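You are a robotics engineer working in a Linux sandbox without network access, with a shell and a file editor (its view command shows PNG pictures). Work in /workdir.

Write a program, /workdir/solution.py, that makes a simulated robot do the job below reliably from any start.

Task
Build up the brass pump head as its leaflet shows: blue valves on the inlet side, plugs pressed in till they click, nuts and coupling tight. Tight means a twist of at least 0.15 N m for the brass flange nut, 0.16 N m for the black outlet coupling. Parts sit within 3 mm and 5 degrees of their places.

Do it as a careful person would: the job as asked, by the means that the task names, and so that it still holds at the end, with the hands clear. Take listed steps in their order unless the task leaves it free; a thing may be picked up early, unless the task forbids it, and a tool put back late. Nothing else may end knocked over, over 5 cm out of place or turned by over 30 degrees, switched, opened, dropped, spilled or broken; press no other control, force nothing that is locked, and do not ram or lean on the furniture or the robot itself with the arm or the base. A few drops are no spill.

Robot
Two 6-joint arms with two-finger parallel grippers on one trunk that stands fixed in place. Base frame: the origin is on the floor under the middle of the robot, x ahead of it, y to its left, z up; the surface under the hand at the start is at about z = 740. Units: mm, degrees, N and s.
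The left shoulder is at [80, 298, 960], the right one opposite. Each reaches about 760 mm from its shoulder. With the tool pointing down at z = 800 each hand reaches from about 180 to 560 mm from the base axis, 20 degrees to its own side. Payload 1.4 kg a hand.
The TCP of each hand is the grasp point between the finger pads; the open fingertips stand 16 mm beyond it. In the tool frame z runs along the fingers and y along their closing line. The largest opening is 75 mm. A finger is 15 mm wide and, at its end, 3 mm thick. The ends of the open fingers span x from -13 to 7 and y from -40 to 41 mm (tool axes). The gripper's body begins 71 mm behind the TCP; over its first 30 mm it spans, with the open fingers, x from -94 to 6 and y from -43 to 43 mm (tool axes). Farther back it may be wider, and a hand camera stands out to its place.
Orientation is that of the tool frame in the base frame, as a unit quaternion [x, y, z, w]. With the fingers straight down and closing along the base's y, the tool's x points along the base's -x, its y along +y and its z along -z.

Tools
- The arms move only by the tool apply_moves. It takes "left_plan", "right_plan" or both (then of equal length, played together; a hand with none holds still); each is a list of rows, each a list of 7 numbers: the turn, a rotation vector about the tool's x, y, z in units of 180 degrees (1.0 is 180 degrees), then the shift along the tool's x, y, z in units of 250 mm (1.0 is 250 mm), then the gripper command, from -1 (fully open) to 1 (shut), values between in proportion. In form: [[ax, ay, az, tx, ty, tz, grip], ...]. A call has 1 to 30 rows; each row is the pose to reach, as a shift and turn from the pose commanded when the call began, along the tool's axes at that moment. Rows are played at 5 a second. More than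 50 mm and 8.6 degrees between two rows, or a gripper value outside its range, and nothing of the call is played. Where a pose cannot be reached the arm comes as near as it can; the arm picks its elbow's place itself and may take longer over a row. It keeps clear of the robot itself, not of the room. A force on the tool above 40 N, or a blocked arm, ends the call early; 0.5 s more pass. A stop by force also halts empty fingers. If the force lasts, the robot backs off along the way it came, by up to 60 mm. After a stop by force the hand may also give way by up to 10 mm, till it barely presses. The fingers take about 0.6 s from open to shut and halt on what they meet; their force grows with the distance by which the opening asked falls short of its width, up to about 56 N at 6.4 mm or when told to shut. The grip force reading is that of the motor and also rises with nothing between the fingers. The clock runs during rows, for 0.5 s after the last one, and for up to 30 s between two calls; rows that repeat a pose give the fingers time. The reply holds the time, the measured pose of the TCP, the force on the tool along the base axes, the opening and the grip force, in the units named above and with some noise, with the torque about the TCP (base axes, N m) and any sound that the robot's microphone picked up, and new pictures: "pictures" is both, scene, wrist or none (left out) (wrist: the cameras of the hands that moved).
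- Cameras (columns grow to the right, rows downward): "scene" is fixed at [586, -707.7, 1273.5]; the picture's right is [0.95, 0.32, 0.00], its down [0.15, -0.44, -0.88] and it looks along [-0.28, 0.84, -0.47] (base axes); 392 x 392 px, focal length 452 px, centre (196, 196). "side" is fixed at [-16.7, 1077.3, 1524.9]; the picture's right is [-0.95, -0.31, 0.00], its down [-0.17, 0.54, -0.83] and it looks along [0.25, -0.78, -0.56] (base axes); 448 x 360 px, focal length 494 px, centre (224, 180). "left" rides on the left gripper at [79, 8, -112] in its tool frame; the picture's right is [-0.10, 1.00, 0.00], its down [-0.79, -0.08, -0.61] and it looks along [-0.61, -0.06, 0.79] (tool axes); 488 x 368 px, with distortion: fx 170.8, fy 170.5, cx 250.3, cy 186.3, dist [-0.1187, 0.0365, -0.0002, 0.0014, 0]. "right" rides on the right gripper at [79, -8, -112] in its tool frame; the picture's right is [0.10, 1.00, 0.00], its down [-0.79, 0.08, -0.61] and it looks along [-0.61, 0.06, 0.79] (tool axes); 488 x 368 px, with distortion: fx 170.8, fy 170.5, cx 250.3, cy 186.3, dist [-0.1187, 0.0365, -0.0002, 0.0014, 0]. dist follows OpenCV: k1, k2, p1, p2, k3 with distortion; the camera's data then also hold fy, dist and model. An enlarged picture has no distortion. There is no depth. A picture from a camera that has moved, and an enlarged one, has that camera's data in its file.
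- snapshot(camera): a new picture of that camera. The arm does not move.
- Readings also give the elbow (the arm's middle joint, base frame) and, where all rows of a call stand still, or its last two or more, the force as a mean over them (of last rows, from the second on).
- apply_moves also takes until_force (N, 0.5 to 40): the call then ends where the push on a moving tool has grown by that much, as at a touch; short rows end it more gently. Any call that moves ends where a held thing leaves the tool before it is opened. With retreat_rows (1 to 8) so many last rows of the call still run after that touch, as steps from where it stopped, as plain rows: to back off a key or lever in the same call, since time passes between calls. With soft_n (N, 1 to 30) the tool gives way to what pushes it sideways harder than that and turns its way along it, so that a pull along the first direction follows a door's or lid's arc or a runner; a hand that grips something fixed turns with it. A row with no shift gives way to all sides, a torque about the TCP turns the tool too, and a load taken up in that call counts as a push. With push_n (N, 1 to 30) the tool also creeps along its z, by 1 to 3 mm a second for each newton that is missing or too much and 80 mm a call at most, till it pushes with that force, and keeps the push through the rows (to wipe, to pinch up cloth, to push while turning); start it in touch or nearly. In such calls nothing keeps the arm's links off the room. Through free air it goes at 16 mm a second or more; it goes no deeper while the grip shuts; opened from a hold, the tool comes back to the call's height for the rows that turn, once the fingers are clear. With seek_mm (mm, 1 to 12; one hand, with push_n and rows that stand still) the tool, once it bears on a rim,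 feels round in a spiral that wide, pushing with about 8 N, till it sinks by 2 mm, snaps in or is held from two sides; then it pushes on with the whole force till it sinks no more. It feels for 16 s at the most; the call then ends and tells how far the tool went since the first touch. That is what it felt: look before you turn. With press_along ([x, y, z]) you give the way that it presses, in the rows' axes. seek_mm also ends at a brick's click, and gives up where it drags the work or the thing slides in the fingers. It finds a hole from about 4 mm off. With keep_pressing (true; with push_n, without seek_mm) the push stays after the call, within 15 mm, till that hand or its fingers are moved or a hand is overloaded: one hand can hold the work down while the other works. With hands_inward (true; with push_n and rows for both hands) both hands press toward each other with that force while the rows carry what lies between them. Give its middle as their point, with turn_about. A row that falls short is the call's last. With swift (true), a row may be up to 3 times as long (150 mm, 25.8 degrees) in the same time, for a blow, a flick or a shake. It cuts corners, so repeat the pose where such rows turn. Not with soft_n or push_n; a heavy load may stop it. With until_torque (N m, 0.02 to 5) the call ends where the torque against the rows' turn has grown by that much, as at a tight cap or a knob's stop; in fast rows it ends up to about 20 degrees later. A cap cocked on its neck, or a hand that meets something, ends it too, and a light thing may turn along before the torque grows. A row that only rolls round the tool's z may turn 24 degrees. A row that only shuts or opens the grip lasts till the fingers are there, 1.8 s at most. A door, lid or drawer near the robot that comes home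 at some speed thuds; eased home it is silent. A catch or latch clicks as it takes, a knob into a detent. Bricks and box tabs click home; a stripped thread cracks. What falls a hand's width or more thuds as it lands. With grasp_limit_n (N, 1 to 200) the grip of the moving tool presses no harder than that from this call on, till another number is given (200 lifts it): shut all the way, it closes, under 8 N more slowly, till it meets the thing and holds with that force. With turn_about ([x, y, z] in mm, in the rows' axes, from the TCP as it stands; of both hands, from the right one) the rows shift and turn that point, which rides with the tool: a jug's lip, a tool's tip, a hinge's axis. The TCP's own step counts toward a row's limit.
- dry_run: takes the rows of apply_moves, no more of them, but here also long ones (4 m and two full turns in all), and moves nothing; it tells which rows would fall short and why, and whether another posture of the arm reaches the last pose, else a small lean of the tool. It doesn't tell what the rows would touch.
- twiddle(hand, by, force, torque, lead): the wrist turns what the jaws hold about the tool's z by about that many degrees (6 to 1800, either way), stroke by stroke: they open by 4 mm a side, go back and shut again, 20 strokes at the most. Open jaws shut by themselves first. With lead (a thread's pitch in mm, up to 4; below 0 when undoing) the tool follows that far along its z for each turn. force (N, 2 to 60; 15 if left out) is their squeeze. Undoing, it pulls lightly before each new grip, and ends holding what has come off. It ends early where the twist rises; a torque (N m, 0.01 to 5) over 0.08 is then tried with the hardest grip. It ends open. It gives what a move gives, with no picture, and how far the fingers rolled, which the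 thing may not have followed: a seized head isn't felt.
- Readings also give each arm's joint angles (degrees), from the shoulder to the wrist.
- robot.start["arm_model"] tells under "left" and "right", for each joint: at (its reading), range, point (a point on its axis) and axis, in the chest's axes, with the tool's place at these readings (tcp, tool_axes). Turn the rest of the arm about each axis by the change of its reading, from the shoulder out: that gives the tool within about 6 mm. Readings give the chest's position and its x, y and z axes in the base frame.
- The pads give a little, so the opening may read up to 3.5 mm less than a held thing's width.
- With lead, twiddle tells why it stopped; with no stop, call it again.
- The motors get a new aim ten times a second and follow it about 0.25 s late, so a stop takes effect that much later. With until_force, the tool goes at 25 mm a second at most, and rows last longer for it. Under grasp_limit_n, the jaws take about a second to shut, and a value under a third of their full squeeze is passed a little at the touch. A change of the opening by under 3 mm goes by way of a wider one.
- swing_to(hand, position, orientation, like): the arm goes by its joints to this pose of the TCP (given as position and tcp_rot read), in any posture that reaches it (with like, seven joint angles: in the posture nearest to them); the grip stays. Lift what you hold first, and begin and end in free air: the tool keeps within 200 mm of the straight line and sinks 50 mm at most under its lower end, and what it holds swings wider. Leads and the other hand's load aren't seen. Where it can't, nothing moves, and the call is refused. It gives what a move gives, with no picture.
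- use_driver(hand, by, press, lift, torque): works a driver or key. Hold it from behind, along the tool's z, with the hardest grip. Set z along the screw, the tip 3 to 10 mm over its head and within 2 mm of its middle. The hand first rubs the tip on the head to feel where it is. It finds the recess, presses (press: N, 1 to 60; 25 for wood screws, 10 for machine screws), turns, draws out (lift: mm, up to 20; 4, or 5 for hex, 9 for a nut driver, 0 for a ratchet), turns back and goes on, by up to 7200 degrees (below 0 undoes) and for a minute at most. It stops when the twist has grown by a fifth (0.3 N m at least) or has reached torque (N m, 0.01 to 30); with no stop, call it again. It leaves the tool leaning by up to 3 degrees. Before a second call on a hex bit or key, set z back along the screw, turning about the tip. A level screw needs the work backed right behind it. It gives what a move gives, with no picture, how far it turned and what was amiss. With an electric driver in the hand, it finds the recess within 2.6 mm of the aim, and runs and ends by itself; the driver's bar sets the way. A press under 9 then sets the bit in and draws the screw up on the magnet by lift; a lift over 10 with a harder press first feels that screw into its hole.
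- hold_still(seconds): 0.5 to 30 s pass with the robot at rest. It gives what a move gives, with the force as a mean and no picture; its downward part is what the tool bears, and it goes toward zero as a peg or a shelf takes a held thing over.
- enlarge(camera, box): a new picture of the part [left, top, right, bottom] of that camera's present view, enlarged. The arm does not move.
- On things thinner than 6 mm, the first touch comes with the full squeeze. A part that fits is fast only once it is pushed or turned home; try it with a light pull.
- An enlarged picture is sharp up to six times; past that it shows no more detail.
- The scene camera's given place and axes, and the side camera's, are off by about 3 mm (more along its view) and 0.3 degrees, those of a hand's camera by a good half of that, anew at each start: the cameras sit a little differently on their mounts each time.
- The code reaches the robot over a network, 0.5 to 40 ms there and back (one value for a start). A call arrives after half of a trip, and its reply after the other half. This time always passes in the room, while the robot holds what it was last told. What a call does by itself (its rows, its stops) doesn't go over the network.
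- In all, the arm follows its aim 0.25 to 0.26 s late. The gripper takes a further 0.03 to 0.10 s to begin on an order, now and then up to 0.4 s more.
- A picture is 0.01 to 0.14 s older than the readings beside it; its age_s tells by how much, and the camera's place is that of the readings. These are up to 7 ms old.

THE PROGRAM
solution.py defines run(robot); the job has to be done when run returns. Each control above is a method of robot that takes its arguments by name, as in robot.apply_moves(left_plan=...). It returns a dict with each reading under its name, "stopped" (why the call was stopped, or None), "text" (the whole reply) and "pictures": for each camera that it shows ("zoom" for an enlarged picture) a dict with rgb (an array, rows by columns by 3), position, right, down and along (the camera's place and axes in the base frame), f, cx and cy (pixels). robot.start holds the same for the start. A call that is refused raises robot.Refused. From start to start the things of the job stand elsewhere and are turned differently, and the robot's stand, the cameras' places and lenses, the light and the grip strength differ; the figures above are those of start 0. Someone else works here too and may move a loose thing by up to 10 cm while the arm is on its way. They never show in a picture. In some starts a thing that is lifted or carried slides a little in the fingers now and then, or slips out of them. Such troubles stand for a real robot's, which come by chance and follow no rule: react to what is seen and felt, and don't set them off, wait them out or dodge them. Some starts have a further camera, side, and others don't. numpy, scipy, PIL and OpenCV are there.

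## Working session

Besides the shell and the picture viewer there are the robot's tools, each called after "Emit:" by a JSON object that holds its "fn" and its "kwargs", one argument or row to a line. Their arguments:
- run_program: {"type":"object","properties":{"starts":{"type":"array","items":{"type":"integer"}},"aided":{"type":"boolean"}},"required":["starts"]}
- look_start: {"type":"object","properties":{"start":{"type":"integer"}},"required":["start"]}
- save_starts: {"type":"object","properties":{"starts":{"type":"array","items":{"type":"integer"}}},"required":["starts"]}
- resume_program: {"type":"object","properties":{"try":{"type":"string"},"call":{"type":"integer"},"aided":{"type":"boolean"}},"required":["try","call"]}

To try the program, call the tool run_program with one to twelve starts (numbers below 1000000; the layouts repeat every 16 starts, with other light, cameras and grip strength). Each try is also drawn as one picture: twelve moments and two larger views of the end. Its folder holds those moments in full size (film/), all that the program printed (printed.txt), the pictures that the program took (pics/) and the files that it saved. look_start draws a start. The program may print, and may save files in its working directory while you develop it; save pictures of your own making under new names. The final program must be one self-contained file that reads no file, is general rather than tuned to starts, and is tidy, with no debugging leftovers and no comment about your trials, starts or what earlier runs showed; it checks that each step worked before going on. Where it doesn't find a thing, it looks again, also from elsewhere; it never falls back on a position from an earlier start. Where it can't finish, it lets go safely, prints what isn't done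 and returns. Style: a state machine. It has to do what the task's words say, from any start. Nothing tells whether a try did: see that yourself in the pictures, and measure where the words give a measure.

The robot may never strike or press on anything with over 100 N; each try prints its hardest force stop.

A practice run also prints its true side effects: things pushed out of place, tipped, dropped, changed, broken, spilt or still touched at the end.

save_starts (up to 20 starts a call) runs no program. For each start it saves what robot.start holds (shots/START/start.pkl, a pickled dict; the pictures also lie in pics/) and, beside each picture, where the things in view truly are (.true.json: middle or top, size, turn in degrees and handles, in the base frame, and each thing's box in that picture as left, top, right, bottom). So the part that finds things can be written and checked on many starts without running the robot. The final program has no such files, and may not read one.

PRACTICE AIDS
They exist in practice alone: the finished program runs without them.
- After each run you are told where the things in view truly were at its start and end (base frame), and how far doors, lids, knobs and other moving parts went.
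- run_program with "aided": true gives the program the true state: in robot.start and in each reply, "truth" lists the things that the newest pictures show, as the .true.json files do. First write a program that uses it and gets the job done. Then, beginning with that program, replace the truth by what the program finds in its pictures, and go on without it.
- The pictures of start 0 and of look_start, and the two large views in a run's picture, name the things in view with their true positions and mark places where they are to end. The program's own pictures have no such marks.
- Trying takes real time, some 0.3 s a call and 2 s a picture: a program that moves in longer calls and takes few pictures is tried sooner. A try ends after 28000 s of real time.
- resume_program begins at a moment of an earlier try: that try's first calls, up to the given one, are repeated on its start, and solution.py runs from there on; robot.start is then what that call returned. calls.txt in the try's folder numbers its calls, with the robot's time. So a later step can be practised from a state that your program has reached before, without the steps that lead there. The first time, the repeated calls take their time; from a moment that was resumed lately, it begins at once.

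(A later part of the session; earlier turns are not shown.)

```bash
cd /workdir && ls && ls runs | tail -20 && wc -l src/*.py && cat tools/build.py && ls exp tools
```

```text
exp
pics
py
runs
shots
solution.py
src
start0
tools
view
017_start32
017_start33
017_start40
017_start41
017_start42
017_start44
017_start45
017_start46
017_start47
018_start48
018_start49
018_start51
018_start55
018_start56
018_start57
018_start58
018_start60
018_start61
018_start62
018_start63
  116 src/a_geometry.py
  196 src/b_shapes.py
  228 src/c_vision.py
  290 src/d_arm.py
   42 src/e_room.py
  107 src/f_parts.py
  164 src/g_bench.py
  258 src/h_plan.py
   86 src/i_skills.py
  492 src/z_main.py
 1979 total
"""python3 tools/build.py [final] [exp/foo.py] [RUN:CALL to resume from a snapshot]  -> solution.py   (final strips note()/peek() statements)"""
import sys,glob,pickle,zlib,base64,ast
args=sys.argv[1:]; final='final' in args
files=sorted(glob.glob('/workdir/src/[a-z]_*.py'))+[a for a in args if a.endswith('.py')]
text='\n\n\n'.join(open(f).read().strip('\n') for f in files)+'\n'
if final:
    drop=set()
    for n in ast.walk(ast.parse(text)):
        if isinstance(n,ast.Expr) and isinstance(n.value,ast.Call) and getattr(n.value.func,'id','') in('note','peek'): drop|=set(range(n.lineno,n.end_lineno+1))
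    text=''.join(l for k,l in enumerate(text.splitlines(True),1) if k not in drop)
else:
    res='None'
    for a in args:
        if ':' in a:
            r,c=a.split(':'); st,S=pickle.load(open(glob.glob(f'/workdir/runs/{r}*')[0]+'/snaps.pkl','rb'))
            res='pickle.loads(zlib.decompress(base64.b64decode(%r)))'%base64.b64encode(zlib.compress(pickle.dumps(dict(S[int(c)],start=st))))
    text+='\n\n'+open('/workdir/tools/hook.py').read()+'RESUME='+res+'\n'
open('/workdir/solution.py','w').write(text); compile(text,'solution.py','exec'); print('built',args,text.count('\n'))
exp:
D2.pkl
D8.pkl
base.py
heads.pkl
kin.py
mov.py
x0.py
x1.py
x2.py
x3.py
x4.py
x5.py
x6.py
x7.py

tools:
ba.py
build.py
covtest.py
d8.py
dev.py
hook.py
idtest.py
io_.py
mont.py
parts.py
show.py
sub.py
```

```bash
cd /workdir && cat src/z_main.py
```

```text
# ----------------------------------------------------------------------------------------------
# The job as a state machine: each state's method does its work and names the next state
# ----------------------------------------------------------------------------------------------

PECKS = np.r_[np.zeros((2, 3)), 1.6 * ring(4), 2.8 * ring(6, 0.3)]    # where a part is tried round its hole
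WRIST_FRICTION = 0.28    # N m that are added to a twist, to be sure of it
MOST_TRIES = 10          # for one part


class State(Enum):
    FIND_HEAD = auto()
    SURVEY = auto()
    SEARCH = auto()
    CHOOSE = auto()
    APPROACH = auto()
    DRAG = auto()
    GRASP = auto()
    SET_DOWN = auto()
    CARRY = auto()
    ALIGN = auto()
    INSERT = auto()
    RELEASE = auto()
    CHECK = auto()
    PUSH = auto()
    ENGAGE = auto()
    SCREW = auto()
    REGRIP = auto()
    TIGHTEN = auto()
    RECOVER = auto()
    FINISH = auto()


@dataclass
class Step:
    """One place on the head, and how the work on it has gone so far."""
    kind: Kind
    place: tuple
    pose: Pose = None    # of the part, once it has been offered to its place
    left_at: Pose = None    # of the tool, when it let go
    clicked: bool = False
    tight: bool = False
    tries: int = 0
    mishaps: int = 0
    surveys: int = 0
    pushes: int = 0
    strokes: int = 0


class Job:
    def __init__(self, robot):
        self.robot = robot
        self.arms = [Arm(robot, "left"), Arm(robot, "right")]
        self.steps = [Step(kind, place) for kind in KINDS for place in kind.places]
        self.bench = self.plan = self.held = self.last_seen = None
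        self.approaches = self.pecks = 0

    @property
    def step(self):
        return self.steps[0]

    @property
    def kind(self):
        return self.step.kind

    @property
    def seat(self):
        return self.bench.seat(self.kind, self.step.place)

    @property
    def rim(self):
        return self.seat.shifted((self.kind.rim - self.kind.seat) * Z)

    @property
    def span(self):
        """From the middle of the part to the holes by which it goes on."""
        return STUD_Y * (self.kind is COVERS)

    @property
    def height(self):
        """Of the held part's base over the mat, at its higher end."""
        return (self.arm.tool @ self.held @ np.outer([-self.span, self.span], Y))[:, 2].max() - MAT_Z

    @property
    def gripping(self):
        return self.arm.opening == 0 and self.kind.width - 4.5 < self.arm.width < self.kind.widest + 2

    def use(self, arm):
        if arm is not self.arm:
            travel(self.bench, self.arm, self.arm.rest)
            arm.anchor()
        self.arm = arm

    def open_to(self, opening):
        if abs(self.arm.width - opening) > 3:
            self.arm.grip(opening)

    def go_to(self, tool):
        load = NO_LOAD if self.held is None else self.kind.load(self.held)
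        travel(self.bench, self.arm, self.arm.calibration.joints(tool), load)

    def rise(self, height):
        self.arm.glide(self.arm.tool.shifted(height * Z))

    def shut(self, limit=200):
        self.arm.grip(0, limit)
        if not self.gripping:
            raise Mishap(f"the fingers didn't close on the {self.kind.name}")

    def let_go(self):
        self.arm.grip(min(self.arm.width + 11, OPEN))
        self.held = None
        self.rise(35)

    def best_lookout(self, point):
        return min(self.arms, key=lambda arm: lookout(self.bench, arm, point)[0])

    def look_down(self, arm, point):
        self.use(arm)
        arm.opening = OPEN
        travel(self.bench, arm, lookout(self.bench, arm, point)[1])
        self.bench.sight(arm, arm.look(self.bench.head @ HEAD.corners))
        self.bench.scan(arm, point, 190)

    def seating_cost(self, arm, held):
        if abs(held.up[1]) > 0.37:
            return math.inf
        return best_seating(self.bench, arm, self.kind, held, self.step.place)[1]

    def plans(self, parts):
        """Ways to go on with one of these parts: to seat it, to set it down better, or to draw it out."""
        bench, spurned = self.bench, self.bench.failed_grips
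        for part in (part for part in parts if part.upright):
            yield plan_pick(bench, self.arms, part, self.seating_cost, spurned)
        for part in parts:
            yield plan_pick(bench, self.arms, part, lambda arm, held: best_set_down(bench, arm, self.kind, held)[1], spurned)
        for part in parts * (self.kind is COVERS):
            yield plan_drag(bench, self.arms, part)

    def watch_part(self, also=np.zeros((0, 3))):
        """Looks how the part sits in the fingers; gives the rest of a picture that also shows these points."""
        arm, shape = self.arm, self.kind.shape
        view = arm.look(np.r_[also, arm.tool @ self.held @ (shape.corners + 14 * unit(shape.corners - shape.middle))])
        prior = arm.mount.inv @ self.held
        fit = fit_edges(view, shape, prior, prior, spread_about(self.held, PAD, 0.6, [0.5, 0.7, 0.5]))
        note("  held", fit.support, twdeg(prior.twist_to(fit.pose)).round(1))
        if fit.support < 0.7:
            slid = max((fit_shape(view, shape, arm.mount.inv @ held, doubt) for held, doubt in slides(self.kind, self.held)),
                       key=lambda fit: fit.support)
            note("    slid", slid.support, twdeg(prior.twist_to(slid.pose)).round(1))
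            fit = slid if slid.support > fit.support + 0.06 else fit
        if fit.support > 0.4:
            self.held = arm.mount @ fit.pose
        view.hide(arm.mount.inv @ self.held @ shape.corners, 1.5)
        return view

    def watch_work(self):
        """Looks at the held part and at the head behind it, and tells whether the head was made out."""
        return self.bench.sight(self.arm, self.watch_part(ball(self.rim.p, 60)))

    def see_in_place(self):
        """Looks for the part on its place and notes how it stands; tells whether it is there."""
        kind, step = self.kind, self.step
        view = self.arm.look(np.r_[ball(self.seat @ kind.shape.middle, 55), self.seat @ (1.1 * kind.shape.corners)])
        if view is None:
            return False
        view.screens = [(kind.shape, self.seat)]
        if not self.bench.sight(self.arm, view):
            return False
        view.screens = [(self.bench.built, self.bench.head)]
        guesses = [view.pose.inv @ Pose(self.seat.p + rise * Z) @ spin(Z, self.seat.yaw if kind is COVERS else step.pose.yaw)
                   for rise in np.arange(0, kind.rim - kind.seat + 1, 2)]
        fit = max((fit_edges(view, kind.shape, guess, guess, spread([0.3, 0.3, 2], [0.3, 0.3, 15 if kind is NUTS else 0.3]))
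                   for guess in guesses), key=lambda fit: fit.support)
        note("  seated", fit.support, fit.count, (self.seat.inv @ view.pose @ fit.pose).p)
        if fit.support > 0.45:
            step.pose = Pose([*self.seat.p[:2], (view.pose @ fit.pose).p[2]], step.pose.R)
        return fit.support > 0.45

    def find_head(self):
        """Finds the pump head in any camera, if need be after turning the arms, and parks them."""
        for azimuth in (1, 0.3, -0.3, 1):
            cameras = sorted(self.robot.start["pictures"], key=lambda name: name in ("left", "right"))
            head = next(filter(None, (find_head(self.robot, camera) for camera in cameras)), None)
            for arm in self.arms:
                arm.follow([arm.rest * [1 if head else azimuth, 1, 1, 1, 1, 1]])
                arm.anchor()
            if head:
                self.bench = Bench(head)
                return State.SURVEY
        print("The pump head wasn't found.")
        return State.FINISH

    def survey(self):
        """Looks over the whole mat, each time from other points."""
        points = np.array([(x, side * y, 0) for side in (-1, 1) for x, y in ((-140, 90), (130, 90), (130, 265), (-140, 265))])
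        points = self.bench.head @ (points + 50 * bool(self.step.surveys) * ring(1, 2.4 * self.step.surveys))
        self.step.surveys += 1
        for arm, point in sorted(((self.best_lookout(point), point) for point in points), key=lambda pair: pair[0] is not self.arm):
            self.look_down(arm, point)
        return State.CHOOSE

    def search(self):
        """Looks round where the part was last."""
        point = np.r_[self.last_seen[:2], MAT_Z]
        self.look_down(self.arm if math.isfinite(lookout(self.bench, self.arm, point)[0]) else self.best_lookout(point), point)
        return State.CHOOSE

    def choose(self):
        """Picks the part for the next place."""
        if not self.steps or self.step.tries >= MOST_TRIES:
            return State.FINISH
        self.step.tries += 1
        self.approaches = self.pecks = 0
        parts = sorted((part for part in self.bench.parts if part.kind is self.kind), key=lambda part: -part.score)
        parts = sorted(parts[:sum(step.kind is self.kind for step in self.steps)], key=lambda p: norm(p.middle - self.seat.p))
        self.plan = next(filter(None, self.plans(parts)), None)
        if self.plan:
            return State.APPROACH
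        print(f"No {self.kind.name} can be taken." if parts else f"No loose {self.kind.name} was seen.")
        return State.SURVEY if self.step.surveys < 3 else State.FINISH

    def approach(self):
        """Goes over the part, looks at it again and plans anew."""
        plan, part, bench = self.plan, self.plan.part, self.bench
        self.last_seen = part.middle
        if self.kind is COVERS:
            self.look_down(plan.arm, part.middle)
        else:
            self.use(plan.arm)
            self.open_to(plan.opening)
            for out in (0, 25, 50, 75):
                hover = plan.hover.shifted(out * (X + 0.5 * Z))
                eye = hover @ self.arm.mount.p
                if np.isinf(STAND.cast(eye, unit(part.pose @ part.kind.shape.corners - 10 * X - eye))[0]).all():
                    break
            self.go_to(hover)
            bench.scan(self.arm, part.middle, 100)
        bench.parts = [other for other in bench.parts if other is not part]
        alike = [kind for kind in KINDS if kind.stuffs == self.kind.stuffs]
        part = bench.inspect(self.arm, part.middle, part.heading, alike, expected=True)
        self.plan = next(filter(None, self.plans([part] if part and part.kind is self.kind else [])), None)
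        if not self.plan:
            raise Mishap(f"the {self.kind.name} doesn't lie as it did")
        self.approaches += 1
        changed = self.plan.arm is not self.arm or norm(plan.tool.twist_to(self.plan.tool)[3:]) > 35 * DEG
        if changed and self.approaches < 3:
            return State.APPROACH
        return State.GRASP if self.plan.track is None else State.DRAG

    def drag(self):
        """Leads a cover out into the open, with the corner of the shut fingers in its hole."""
        self.use(self.plan.arm)
        arm, plan = self.arm, self.plan
        self.open_to(0)
        self.go_to(plan.hover)
        arm.glide(plan.tool.shifted(6 * Z), 0.15, rest=1)
        trim(arm, Pose(HEEL), Pose(plan.tool @ HEEL), 0, 1.5)
        sink(arm, HEEL, 14)
        note("  hooked", arm.tool @ HEEL - plan.tool @ HEEL)
        peek(self.robot, plan.tool @ HEEL, 60)
        self.bench.parts.remove(plan.part)
        track = np.linspace(plan.track[:-1], plan.track[1:], 2, endpoint=False, axis=1).reshape(-1, 3)
        arm.play(bearing_along(arm, arm.tool.shifted(track - 2 * Z), HEEL, 6))
        note("  dragged", arm.tool @ HEEL - plan.tool @ HEEL, plan.track[-1], np.degrees(arm.lead), arm.force)
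        peek(self.robot, self.last_seen + plan.track[-1] / 2, 160)
        arm.glide(arm.tool.shifted(HOVER * way_off(arm.tool)))
        self.last_seen = plan.part.middle + 0.7 * plan.track[-1]
        return State.SEARCH

    def grasp(self):
        """Takes the part and lifts it."""
        self.use(self.plan.arm)
        arm, plan = self.arm, self.plan
        self.open_to(plan.opening)
        self.bench.failed_grips.append(plan.tool)
        off = arm.tool.twist_to(plan.hover)
        if norm(off[:3]) > 5 or norm(off[3:]) > 5 * DEG:
            self.go_to(plan.hover)
        arm.glide(plan.tool, 0.15, rest=1)
        note("  down", arm.tool.p - plan.tool.p)
        self.bench.parts.remove(plan.part)
        self.shut()
        note("  width", arm.width)
        self.bench.failed_grips.pop()
        held = arm.tool.inv @ plan.part.pose
        self.held = held.shifted(-Y * (held @ self.kind.shape.middle)[1])
        arm.weight = self.kind.weight
        arm.glide(plan.hover)
        self.watch_part()
        return State.CARRY if plan.part.upright else State.SET_DOWN

    def set_down(self):
        """Puts the part on a free spot of the mat, to take it anew."""
        arm = self.arm
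        tool, cost = best_set_down(self.bench, arm, self.kind, self.held)
        if not math.isfinite(cost):
            raise Mishap(f"there is no room to put the {self.kind.name} down")
        note("  spot", tool.p, cost, "lean", 180 - tool.tilt / DEG, "tilt", (tool @ self.held).tilt / DEG)
        self.go_to(tool.shifted(HOVER * Z))
        arm.glide(tool.shifted(4 * Z), 0.15)
        sink(arm, PAD.p, arm.tool.p[2] - tool.p[2] + 4)
        note("  set", arm.tool.p - tool.p)
        self.last_seen = arm.tool @ self.held @ self.kind.shape.middle
        self.let_go()
        return State.SEARCH

    def carry(self):
        """Brings the part over its place."""
        if not math.isfinite(self.seating_cost(self.arm, self.held)):
            return State.SET_DOWN
        tool = best_seating(self.bench, self.arm, self.kind, self.held, self.step.place)[0]
        self.go_to(tool.shifted((self.kind.rim - self.kind.seat + 30) * Z))
        self.watch_work()
        self.arm.heard = ""
        return State.ALIGN

    def align(self):
        """Lowers the part, upright, to just over the rim, and looks closely."""
        yaw = (self.arm.tool @ self.held).yaw
        self.step.pose = Pose(self.rim.p) @ spin(Z, yaw - wrap(yaw - self.seat.yaw, math.pi) * bool(self.span))
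        self.arm.glide(self.step.pose.shifted((6 + self.span / 30) * Z) @ self.held.inv, 0.15, rest=1)
        if not self.watch_work():
            raise Mishap(f"the head doesn't show behind the {self.kind.name}")
        return State.INSERT

    def insert(self):
        """Lets the part sink lightly; if it bears on the rim, it is lifted for another try."""
        arm, kind = self.arm, self.kind
        if trim(arm, self.held, self.rim.shifted(PECKS[self.pecks]), self.span, 0.8):
            sink(arm, self.held.p, self.height - kind.rim + 11)
        note("  peck", self.pecks, (arm.tool @ self.held).p - self.rim.p, np.degrees((arm.tool @ self.held).up[:2]),
             self.span * wrap((arm.tool @ self.held).yaw - self.rim.yaw, math.pi), self.height - kind.rim)
        centred = norm(((arm.tool @ self.held).p - self.rim.p)[:2]) < 6
        if centred and kind.entered + 3 < self.height < kind.rim - 3.3:
            arm.glide(arm.tool.shifted((kind.entered - 3 - self.height) * Z), 0.1, rest=1)
            note("  in", self.height - kind.entered)
        if centred and self.height < min(kind.entered + 4, kind.rim - 3.3):
            return State.RELEASE
        self.pecks += 1
        if self.pecks == len(PECKS):
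            raise Mishap(f"the {kind.name} doesn't go in")
        self.rise(kind.rim + 16 - self.height)
        return State.ALIGN

    def release(self):
        """Lets go of the part in its place; a plug is pressed home first, a cover nudged till it has sunk."""
        arm = self.arm
        if self.kind is PLUGS:
            press(arm, self.held.p, 19)
            self.step.clicked = arm.clicked
        if self.kind is COVERS:
            arm.grip(self.kind.width + 6)
            self.held, self.step.left_at = None, arm.tool
            sway = np.outer([13, -13, 13, 0], arm.tool.R[:, 1] * (X + Y))
            arm.follow(arm.calibration.joints(arm.tool.shifted(sway)), 0.15)
        self.let_go()
        return State.CHECK

    def check(self):
        """Looks whether the part is where it belongs."""
        kind, step = self.kind, self.step
        for shift in (15 * Z + 20 * Y, 15 * Z + 20 * X - 30 * Y, None):
            if self.see_in_place():
                break
            if shift is None:
                step.pose, self.last_seen = None, self.seat.p
                raise Mishap(f"the {kind.name} isn't in its place")
            self.arm.glide(self.arm.tool.shifted(shift), rest=1)
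        proud = step.pose.p[2] - self.seat.p[2] > 1.8
        if kind.twist and (proud or not step.tight):
            return State.ENGAGE
        if proud or (kind is PLUGS and not step.clicked and not step.pushes):
            return State.PUSH
        self.bench.build_in(kind, self.steps.pop(0).place)
        return State.CHOOSE

    def push(self):
        """Presses on a part that stands proud, with the shut fingers."""
        arm = self.arm
        self.step.pushes += 1
        if self.step.pushes > 6:
            return State.FINISH
        if self.step.left_at is not None and self.step.pushes % 3:
            self.open_to(self.kind.width + 13)
            self.go_to(self.step.left_at.shifted(30 * Z))
            arm.glide(self.step.left_at, 0.15, rest=1)
            return State.RELEASE
        arm.grip(0)
        arm.heard = ""
        arm.glide(arm.tool.shifted(self.step.pose.p + (self.kind.shape.height + 5) * Z - arm.tool @ (TIP * Z)), 0.15)
        sink(arm, TIP * Z, 8 + self.step.pose.p[2] - self.seat.p[2])
        press(arm, TIP * Z, 25 if self.kind is PLUGS else 7)
        self.step.clicked |= arm.clicked
        self.rise(35)
        arm.grip(OPEN / 2)
        return State.CHECK

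    def engage(self):
        """Puts the open fingers round the part that is to be screwed on."""
        self.plan = plan_strokes(self.bench, self.arms, self.kind, self.step.place)
        if not self.plan:
            raise Mishap(f"there is no room to turn the {self.kind.name}")
        note("  strokes", self.plan.arm.side, np.degrees([self.plan.lean, self.plan.first, self.plan.last]), self.plan.cost)
        self.use(self.plan.arm)
        self.open_to(self.kind.widest + 16)
        heading = self.plan.start(self.step.pose)
        self.go_to(self.plan.tool(self.step.pose, heading).shifted(30 * Z))
        self.see_in_place()
        self.arm.glide(self.plan.tool(self.step.pose, heading), 0.15, rest=1)
        return State.SCREW

    def screw(self):
        """Makes one stroke, with a grip that slips before the thread is harmed."""
        arm, step, strokes = self.arm, self.step, self.plan
        step.strokes += 1
        if step.strokes * (strokes.first - strokes.last) > 16 * 2 * math.pi:
            return State.FINISH
        self.shut(30)
        start = strokes.heading(arm.tool)
        note("  start", (arm.tool.p - strokes.tool(step.pose, start).p).round(1), arm.width)
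        resisted = stroke(arm, step.pose.p, start - strokes.last, self.kind.pitch)
        end = strokes.heading(arm.tool)
        note("  stroke", step.strokes, resisted, (start - end) / DEG, (arm.tool.p - strokes.tool(step.pose, end).p).round(1), arm.width, arm.torque)
        descent = min((start - end) * self.kind.pitch / (2 * math.pi), step.pose.p[2] - self.seat.p[2])
        step.pose = Pose(step.pose.p - descent * Z) @ spin(Z, end)
        return State.TIGHTEN if resisted else State.REGRIP

    def regrip(self):
        """Opens and swings back for the next stroke, with a look at the part's height now and then."""
        arm, step, strokes = self.arm, self.step, self.plan
        arm.grip(self.kind.widest + 16)
        headings = np.linspace(strokes.heading(arm.tool), strokes.start(step.pose), 20)
        arm.follow(arm.calibration.joints(strokes.tool(step.pose, headings)), 0.95)
        if step.strokes % 5 == 0:
            self.see_in_place()
        return State.SCREW

    def tighten(self):
        """Draws the part tight; if it turns freely after all, the strokes go on."""
        self.shut()
        self.step.tight = wrench(self.arm, self.step.pose.p, self.kind.twist + WRIST_FRICTION)
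        self.arm.play([self.arm.q + BALANCE])
        if not self.step.tight:
            return State.REGRIP
        self.let_go()
        return State.CHECK

    def recover(self):
        """Gets the hand clear after a mishap, and finds out how things stand."""
        if not self.steps or self.bench is None or self.step.mishaps >= MOST_TRIES:
            return State.FINISH
        self.step.mishaps += 1
        if self.held is not None and self.gripping:
            self.step.pose = None
            self.rise(30)
            return State.SET_DOWN
        if self.held is not None:
            self.held, self.last_seen = None, self.arm.tool.p
        if self.arm.opening == 0 and self.arm.width > 3:
            self.let_go()
        else:
            self.rise(30)
        if self.step.pose is not None:
            self.arm.grip(OPEN / 2)
            return State.CHECK
        return State.SURVEY if self.last_seen is None else State.SEARCH

    def finish(self):
        """Lets go of whatever is held where it rests, parks the arm and reports."""
        for kind in KINDS:
            missing = sum(step.kind is kind for step in self.steps)
            if missing:
                print(f"Not done: {missing} x {kind.name}")
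        if not self.steps:
            print("The pump head is built up.")
        if self.held is not None:
            sink(self.arm, PAD.p, self.height)
        if self.bench is not None:
            self.let_go()
            travel(self.bench, self.arm, self.arm.rest)
        return None


def run(robot):
    job, state = Job(robot), State.FIND_HEAD
    while state is not None:
        try:
            state = getattr(job, state.name.lower())()
        except (Mishap, robot.Refused) as trouble:
            print(f"{state.name}: {trouble}")
            state = None if state is State.FINISH else State.RECOVER
```

```bash
cd /workdir && cat src/d_arm.py src/e_room.py src/i_skills.py
```

```text
# ----------------------------------------------------------------------------------------------
# The arms. Their joints are: azimuth, shoulder, elbow, wrist pitch, wrist side and roll.
# ----------------------------------------------------------------------------------------------

AZIMUTH, SHOULDER, ELBOW, PITCH, SIDE, ROLL = range(6)
AXES = (Z, Y, Y, Y, X, Z)
LINKS = np.array([(20, 0, 0), (0, 0, 264), (-60, 0, 245), (0, 0, 74), (0, 0, 0), (44, 0, 166.3)])
LOWEST = np.array([-140, -85, 24, -87, -80, -117]) * DEG
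HIGHEST = np.array([140, 115, 172, 87, 80, 117]) * DEG
FRICTION = np.array([0.3, 0.27, 0.3, 0.6, 0.7, 0.8]) * DEG     # how far an aim must lead its joint,
LOAD_FRICTION = np.array([0, 0.27, 0.22, 0.6, 0.4, 0]) * DEG   # and more for each 100 mm of lever
BALANCE = np.array([0, -0.2, -0.1, -0.1, 0, 0]) * DEG          # the lead at which a joint is at ease
STIFFNESS = np.array([80, 80, 80, 10, 10, 10]) * 1000.0        # N mm for each radian of lead
SIDE_READING = np.array([0, 0, 0, 0, 90, 0])                   # what a straight wrist reads
OPEN = 75.0


class Mishap(Exception):
    """A step didn't go as it should."""


class Chain:
    """An arm's nominal kinematics, for one set of joint angles or a stack of them."""

    def __init__(self, foot):
        self.foot = np.asarray(foot, float)

    def frames(self, q):
        """The tool's pose, and each joint's axis with a point on it."""
        frame, axes, points = Pose(self.foot), [], []
        for angle, axis, link in zip(np.moveaxis(q, -1, 0), AXES, LINKS):
            frame = frame @ spin(axis, angle)
            axes.append(frame.R @ axis)
            points.append(frame.p)
            frame = frame @ Pose(link)
        return frame, np.stack(axes, -2), np.stack(points, -2)

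    def pose(self, q):
        return self.frames(q)[0]

    def jacobian(self, q, point=(0, 0, 0)):
        """How a point of the tool moves and the tool turns with each joint, in the base's axes."""
        tool, axes, points = self.frames(q)
        return np.r_[np.cross(axes, tool @ point - points).T, axes.T]

    def levers(self, q, point=(-20, 0, -100)):
        """The lever about each joint of the hand's weight, or one at another point, in units of 100 mm."""
        tool, axes, points = self.frames(q)
        return (np.cross(Z, (tool @ point)[..., None, :] - points) * axes).sum(-1) / 100

    def give(self, q, point, force):
        """How far the joints give under a weight at a point of the tool."""
        return 100 * self.levers(q, point) * force / STIFFNESS

    def friction(self, q):
        return FRICTION + LOAD_FRICTION * abs(self.levers(q))

    def joints(self, tool):
        """The angles that give a pose; where it is too far, the elbow's is below its range."""
        wrist = tool @ -LINKS[ROLL] - self.foot
        azimuth = np.arctan2(wrist[..., 1], wrist[..., 0])
        R = spin(Z, -azimuth).R @ tool.R
        pitch = np.arctan2(R[..., 0, 2], R[..., 2, 2]) % (2 * math.pi)
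        out = norm(wrist[..., :2], axis=-1) - LINKS[AZIMUTH, 0] - LINKS[PITCH, 2] * np.sin(pitch)
        up = wrist[..., 2] - LINKS[PITCH, 2] * np.cos(pitch)
        upper, fore = norm(LINKS[SHOULDER]), norm(LINKS[ELBOW])
        bend = np.arccos(np.clip((out ** 2 + up ** 2 - upper ** 2 - fore ** 2) / (2 * upper * fore), -1, 1))
        shoulder = np.arctan2(out, up) - np.arctan2(fore * np.sin(bend), upper + fore * np.cos(bend))
        elbow = bend - math.atan2(LINKS[ELBOW, 0], LINKS[ELBOW, 2])
        return np.stack([azimuth, shoulder, elbow, pitch - shoulder - elbow,
                         -np.arcsin(np.clip(R[..., 1, 2], -1, 1)), np.arctan2(R[..., 1, 0], R[..., 1, 1])], -1)


def slack(q):
    """How far joint angles are inside their ranges."""
    return np.minimum(q - LOWEST, HIGHEST - q).min(-1)


class Calibration:
    """What lies between an arm's readings and its hand's true pose, learned by a Kalman filter.

    The state's rows are the joints' offsets, play and sag, a twist of the arm's foot, one of the
    hand, and a remainder that holds only near the posture in which it was seen.
    """

    def __init__(self, chain):
        self.chain, self.seen_at = chain, np.zeros(6)
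        self.state = np.zeros((6, 6))
        self.state[1] = np.array([-0.19, -0.11, -0.03, -0.09, -0.15, -0.15]) * DEG
        self.state[2] = np.array([0, 0.07, 0, 0.7, 0.4, 0.35]) * DEG
        self.remainder = spread(0.7, 0.2)
        self.covariance = np.diag(np.r_[
            (np.array([0.7, 0.7, 0.7, 2, 2, 3] + [0.03] * 6 + [0.01, 0.1, 0.1, 0.2, 0.2, 0.5]) * DEG) ** 2,
            np.diag(spread([7, 7, 3], 0.5)), np.diag(spread(2, 0.4)), np.diag(self.remainder)])

    def _causes(self, q, lead):
        return np.array([np.ones_like(q), np.clip(lead / self.chain.friction(q), -1, 1), self.chain.levers(q)])

    def _error(self, q, lead):
        return np.einsum("c...j,cj->...j", self._causes(q, lead), self.state[:3])

    @property
    def base(self):
        return Pose(self.chain.foot).twisted(self.state[3]) @ Pose(-self.chain.foot)

    @property
    def hand(self):
        return Pose().twisted(self.state[4] + self.state[5])

    def pose(self, q, lead=0.0):
        return self.base @ self.chain.pose(q + self._error(q, lead)) @ self.hand

    def joints(self, tool):
        q = self.chain.joints(self.base.inv @ tool @ self.hand.inv)
        return q - self._error(q, 0.0)

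    def _jacobian(self, q, lead):
        tool = self.chain.pose(q)
        by_joint = np.kron(np.eye(2), tool.R.T) @ self.chain.jacobian(q)
        return np.hstack([by_joint * cause for cause in self._causes(q, lead)]
                         + [(tool.inv @ Pose(self.chain.foot)).adjoint, np.eye(6), np.eye(6)])

    def doubt(self, q, lead):
        """Moves the filter on to this posture and gives the covariance of the hand's twist."""
        keep = math.exp(-norm(q - self.seen_at) / (25 * DEG) - 0.03)
        self.seen_at = q
        self.state[5] *= keep
        self.covariance[30:] *= keep
        self.covariance[:, 30:] *= keep
        self.covariance[30:, 30:] += (1 - keep ** 2) * self.remainder
        jacobian = self._jacobian(q, lead)
        return jacobian @ self.covariance @ jacobian.T

    def learn(self, q, lead, tool, information, pull):
        """Takes in a sighting of the hand at the pose tool."""
        jacobian = self._jacobian(q, lead)
        self.covariance = np.linalg.inv(np.linalg.inv(self.covariance) + jacobian.T @ information @ jacobian)
        change = self.covariance @ jacobian.T @ (information @ self.pose(q, lead).twist_to(tool) + pull)
        self.state += change.reshape(6, 6)


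def row_counts(poses):
    """How many rows each step along a stack of poses takes at full speed."""
    steps = poses[:-1].twist_to(poses[1:])
    return np.maximum(norm(steps[:, :3], axis=1) / 48, norm(steps[:, 3:], axis=1) / (8.3 * DEG))


class Arm:
    """One arm with its gripper and camera. q holds its read joint angles, aim the commanded ones."""

    def __init__(self, robot, side):
        self.robot, self.side = robot, side
        model = robot.start["arm_model"][side]
        mirror = model["axis"][0][2]
        self.signs = np.array([mirror, 1, 1, 1, mirror, mirror])
        self.chain = Chain(np.r_[model["point"][0][:2], 0] + np.round(robot.start["chest position"]))
        self.calibration = Calibration(self.chain)
        self.lens = robot.start["pictures"][side]
        self.aim = self._angles(model["at"])
        self.mount = self.chain.pose(self.aim).inv @ camera_pose(self.lens)
        self.opening, self.weight, self.heard = OPEN, 0.0, ""
        self.rest = np.array([math.copysign(50, self.chain.foot[1]), 0, 100, 75, 0, 0]) * DEG
        self._take(robot.start)

    def _angles(self, reading):
        return (np.delete(reading, 2) - SIDE_READING) * self.signs * DEG

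    def _take(self, reply):
        q = self._angles(reply[self.side + "_joint angles"])
        jacobian = self.chain.jacobian(q)[:3]
        miss = reply[self.side + "_position"] - self.chain.pose(q).p
        self.q = q + jacobian.T @ np.linalg.solve(jacobian @ jacobian.T + 200 ** 2 * np.eye(3), miss)
        self.width = reply[self.side + "_width"]
        self.force = np.array(reply[self.side + "_wrist_force"])
        self.torque = np.array(reply[self.side + "_ft_torque"])
        self.heard += str(reply.get("heard", ""))

    @property
    def tool(self):
        return self.calibration.pose(self.q, self.aim - self.q)

    @property
    def resting(self):
        return abs(self.q - self.rest).max() < 5 * DEG

    @property
    def clicked(self):
        return "snap" in self.heard or "click" in self.heard

    @property
    def friction(self):
        return self.chain.friction(self.q)

    def balanced(self, q):
        """The aims that keep the joints at ease at these angles, with what the hand carries."""
        return q + BALANCE - self.chain.give(q, (0, 0, TIP - 10), self.weight)

    @property
    def lead(self):
        return self.aim - self.balanced(self.q)

    def play(self, aims, opening=None, **options):
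        """Sends the joints' aims as rows; tells whether a stop on torque ended them."""
        self.opening = self.opening if opening is None else opening
        aims = np.r_[[self.aim], aims]
        counts = np.ceil(1.02 * row_counts(self.chain.pose(aims)) + 1e-6).astype(int)
        aims = np.concatenate([np.linspace(a, b, n + 1)[1:] for a, b, n in zip(aims, aims[1:], counts)])
        for part in np.array_split(aims, math.ceil(len(aims) / 30)):
            steps = self.chain.pose(self.aim).twist_to(self.chain.pose(part))
            rows = np.c_[steps[:, 3:] / math.pi, steps[:, :3] / 250, np.full(len(part), 1 - 2 * self.opening / OPEN)]
            reply = self.robot.apply_moves(**{self.side + "_plan": rows.tolist()}, **options)
            self._take(reply)
            self.aim = part[-1]
            if reply["stopped"] or "short by" in reply["text"]:
                self.aim = self.balanced(self.q)
                self.anchor()
            if not reply["stopped"] and abs(self.aim - part[-1]).max() > 5 * DEG:
                raise Mishap(f"the {self.side} arm didn't get there")
            if reply["stopped"] and "torque" not in reply["stopped"]:
                raise Mishap(f"the {self.side} arm was stopped: {reply['stopped']}")
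            if reply["stopped"]:
                return True
        return False

    def anchor(self):
        """Sets the aim outright, for rows count from it and a stop leaves it unknown."""
        tool = self.chain.pose(self.aim)
        reading = np.insert(self.aim * self.signs / DEG + SIDE_READING, 2, 0)
        try:
            self._take(self.robot.swing_to(hand=self.side, position=tool.p.tolist(), like=reading.tolist(),
                                           orientation=Rotation.from_matrix(tool.R).as_quat().tolist()))
        except self.robot.Refused:
            self.aim = self.q

    @property
    def eased(self):
        """An aim close to the present one at which no joint is about to slip."""
        return self.balanced(self.q) + np.clip(self.lead, -0.4 * self.friction, 0.4 * self.friction)

    def bearing_down(self, q, point, force):
        """The aim at which a point of the tool presses down with a force."""
        return q + BALANCE + self.chain.give(q, point, force) + self.chain.friction(q) * (np.arange(6) == SHOULDER)

    def follow(self, path, speed=0.9, rest=0):
        """Moves along joint angles, with each aim leading its joint by as much as friction needs."""
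        path = np.r_[[self.q], path]
        along = np.r_[0, np.cumsum(row_counts(self.chain.pose(path)) + 1e-9)]
        count = math.ceil(along[-1] / speed) + 2
        pace = np.minimum(np.minimum(np.arange(count, 0, -1), np.arange(count) + 1), 3)
        stops = np.cumsum(pace) / pace.sum() * along[-1]
        at, way, aims = self.q, np.zeros(6), []
        for q in np.transpose([np.interp(stops, along, angles) for angles in path.T]):
            moves = ((q - at) * way > 0) | (abs(q - at) > 0.1 * DEG)
            at, way = np.where(moves, q, at), np.where(moves, np.sign(q - at), way)
            aims.append(self.balanced(at) + self.chain.friction(at) * way)
        self.play(aims + aims[-1:] * rest)

    def glide(self, tool, speed=0.3, rest=0):
        """Moves the tool straight to a pose, or as far towards it as the joints allow."""
        path = self.calibration.joints(self.tool.twisted(np.outer(np.linspace(0, 1, 9)[1:], self.tool.twist_to(tool))))
        path = path[np.minimum.accumulate(slack(path)) > 1 * DEG]
        if len(path):
            self.follow(path, speed, rest)

    def grip(self, opening, limit=200):
        self.weight = 0.0
        if abs(self.lead).max() > 2 * DEG:
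            self.play([self.eased])
        self.play([self.eased], opening, grasp_limit_n=limit)

    def look(self, points, least=0.0):
        """An enlarged picture round these points, without the gripper; None if they are out of view."""
        box = picture_box(self.lens, (self.tool @ self.mount).inv @ points, least)
        if box is None:
            return None
        picture = self.robot.enlarge(camera=self.side, box=box)["pictures"]["zoom"]
        self.q = self.chain.joints(camera_pose(picture) @ self.mount.inv)
        to_camera = self.mount.inv.adjoint
        doubt = to_camera @ self.calibration.doubt(self.q, self.aim - self.q) @ to_camera.T
        view = View(picture, self.tool @ self.mount, doubt)
        for piece in gripper_pieces(self.width + (7 if self.opening < self.width - 3 else 0)):
            view.hide(self.mount.inv @ piece, 2.0)
        return view

    def learn(self, view, fit, place):
        """Refines the calibration by the fit of a thing whose place is known."""
        to_thing = (self.mount @ fit.pose).inv.adjoint
        self.calibration.learn(self.q, self.aim - self.q, place @ (self.mount @ fit.pose).inv,
                               to_thing.T @ fit.information @ to_thing, -to_thing.T @ fit.pull)
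        view.pose = self.tool @ self.mount
# ----------------------------------------------------------------------------------------------
# The robot's own body: its stand as a shape, and an arm as a cloud of balls (x, y, z, radius)
# ----------------------------------------------------------------------------------------------

STAND_FRONT = 163.0
STAND = Shape([box(BLACK, -65, STAND_FRONT, -436, 436, 804, 857), Round(BLACK, 857, 1500, 45)]
              + [Round(BLACK, 857, 1020, 65, at=(60, y)) for y in (-300, 300)])


def ball_row(a, b, count, radius):
    return np.c_[np.linspace(a, b, count), np.full(count, radius)]


FINGER_BALLS = np.concatenate([
    ball_row((7 - r, r, z), (back + r, r, z), count, r)
    for z, back, r, count in ((14.5, -8, 1.5, 4), (10.5, -12, 1.8, 5), (6, -17, 2.3, 5), (1, -22, 2.7, 5),
                              (-5, -28, 3.2, 6), (-12, -35, 4, 6), (-21, -45, 5.2, 6), (-32, -58, 7, 6),
                              (-45, -74, 9.5, 6), (-62, -96, 11, 6))])
HAND_BALLS = np.concatenate(
    [ball_row((-8, y, -85), (-80, y, -85), 4, 15) for y in (-29, 0, 29)]
    + [ball_row((-44, 0, -115), (-44, 0, -180), 3, 34), ball_row((0, 0, -122), (66, 0, -126), 5, 10),
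       ball_row((88, -6, -126), (88, 6, -126), 2, 15)])
NO_LOAD = np.zeros((0, 4))


def hand_balls(width):
    return np.concatenate([(FINGER_BALLS + [0, width / 2, 0, 0]) * [1, side, 1, 1] for side in (-1, 1)] + [HAND_BALLS])


def arm_balls(arm, q, width, load=NO_LOAD):
    """Centres for each of a stack of postures, and radii; load has more balls in the tool's frame."""
    hand = np.r_[hand_balls(width), load]
    _, axes, points = arm.chain.frames(q)
    links = np.concatenate([np.linspace(points[:, ELBOW], points[:, PITCH], 6, axis=1),
                            (points[:, SIDE] - 52 * axes[:, SIDE])[:, None]], 1)
    return np.concatenate([arm.calibration.pose(q) @ hand[:, :3], links], 1), np.r_[hand[:, 3], [42] * 7]


def allowed(arm, q, width):
    """Which postures the robot lets its hand take so near the stand; it goes by its readings."""
    hand = hand_balls(width)
    return STAND.gaps(arm.chain.pose(q) @ hand[:, :3], hand[:, 3]).min(1) > 3
# ----------------------------------------------------------------------------------------------
# Fine work with soft, sticky joints
# ----------------------------------------------------------------------------------------------


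def landing_error(arm, held, goal, span):
    """By how much a held part would miss its goal if the shoulder alone lowered it.

    Gives the miss in x, in y and by its heading at the distance span, and how it changes with each joint.
    """
    part = arm.tool @ held
    jacobian = arm.chain.jacobian(arm.q, held.p)
    sinking = np.eye(3) - np.outer(jacobian[:3, SHOULDER], Z) / jacobian[2, SHOULDER]
    return (np.r_[(sinking @ (part.p - goal.p))[:2], span * wrap(part.yaw - goal.yaw, math.pi)],
            np.r_[(sinking @ jacobian[:3])[:2], span * jacobian[5:]])


def trim(arm, held, goal, span, tolerance):
    """Steers a held part over its goal with the wrist; tells whether it got near.

    A joint that has come to rest jumps when it is nudged, so each one backs off and comes up anew.
    """
    joints = np.array([PITCH, SIDE, ROLL] if span else [PITCH, SIDE])
    lead = np.where(abs(arm.lead) > 0.45 * arm.friction, arm.lead, 0.8 * arm.friction)
    for turns_left in range(5, -1, -1):
        miss, change = landing_error(arm, held, goal, span)
        note("  trim", miss, np.degrees(arm.lead))
        if norm(miss) < tolerance or not turns_left or abs(lead[joints]).max() > 3 * DEG:
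            break
        step = np.zeros(6)
        step[joints] = -np.linalg.lstsq(change[:, joints], miss, rcond=None)[0]
        moved = abs(step) * norm(change, axis=0) > 0.5 * tolerance
        aim = np.where(moved, arm.balanced(arm.q + step) + lead, arm.eased)
        back = moved * (2 * lead + np.sign(lead) * (abs(step) + 1.0 * DEG))
        arm.play(aim - np.outer([1, 1, 0.3, 0.15, 0, 0], back))
        lead = np.where(moved, arm.lead, lead)
    return norm(miss) < 3


def sink(arm, point, depth):
    """Lowers a point of the tool by the shoulder alone, while friction holds the other joints."""
    start = arm.eased
    start[SHOULDER] = (arm.balanced(arm.q) + arm.friction)[SHOULDER]
    end = start.copy()
    end[SHOULDER] -= depth / arm.chain.jacobian(arm.q, point)[2, SHOULDER]
    arm.play(start + np.outer([0, 0.3, 0.6, 0.85, 1, 1], end - start))


def press(arm, point, most):
    """Presses down ever harder with a point of the tool, till something clicks or the force is reached."""
    for force in range(4, most + 1, 3):
        if not arm.clicked:
            arm.play(np.linspace(arm.aim, arm.bearing_down(arm.q, point, force), 4)[1:])
            note("  press", force, (arm.tool @ point)[2] - MAT_Z, arm.heard)
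    arm.play(np.linspace(arm.aim, arm.eased, 4)[1:])


def bearing_along(arm, tools, point, force):
    """The aims that take the tool through a stack of poses while a point of it presses down."""
    path = arm.calibration.joints(tools)
    ways = np.clip(np.gradient(path, axis=0) / (0.15 * DEG), -1, 1) * (np.arange(6) != SHOULDER)
    return arm.bearing_down(path, point, force) + arm.chain.friction(path) * ways


def turned_about(tool, pivot, angle):
    """The tool turned clockwise about the upright through pivot."""
    return Pose(pivot) @ spin(Z, -angle) @ Pose(-pivot) @ tool


def stroke(arm, pivot, angle, pitch):
    """Screws on what the fingers hold by an angle, bearing down lightly; tells whether it resisted."""
    angles = np.linspace(0, angle, max(math.ceil(angle / (7.5 * DEG)), 1) + 1)
    tools = turned_about(arm.tool, pivot, angles).shifted(np.outer(-angles * pitch / (2 * math.pi), Z))
    aims = bearing_along(arm, tools, arm.tool.inv @ pivot, 1.5)
    return any(arm.play(part, until_torque=0.1) or arm.torque[2] > 0.27
               for part in np.array_split(aims, math.ceil(len(aims) / 14)))


def wrench(arm, pivot, torque):
    """Twists ever harder on what the fingers hold; tells whether it came to bear this torque."""
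    for lead in np.r_[3, 3.5, 4, 4, 4.5, 4.5, 5, 5] * DEG:
        arm.play([arm.calibration.joints(turned_about(arm.tool, pivot, lead)) + BALANCE] * 3)
        note("  wrench", lead / DEG, arm.width, arm.torque, np.degrees(arm.aim - arm.q), arm.q[ROLL] / DEG, arm.heard)
        if not 0.2 < arm.torque[2] < torque:
            break
    return arm.torque[2] >= torque
```

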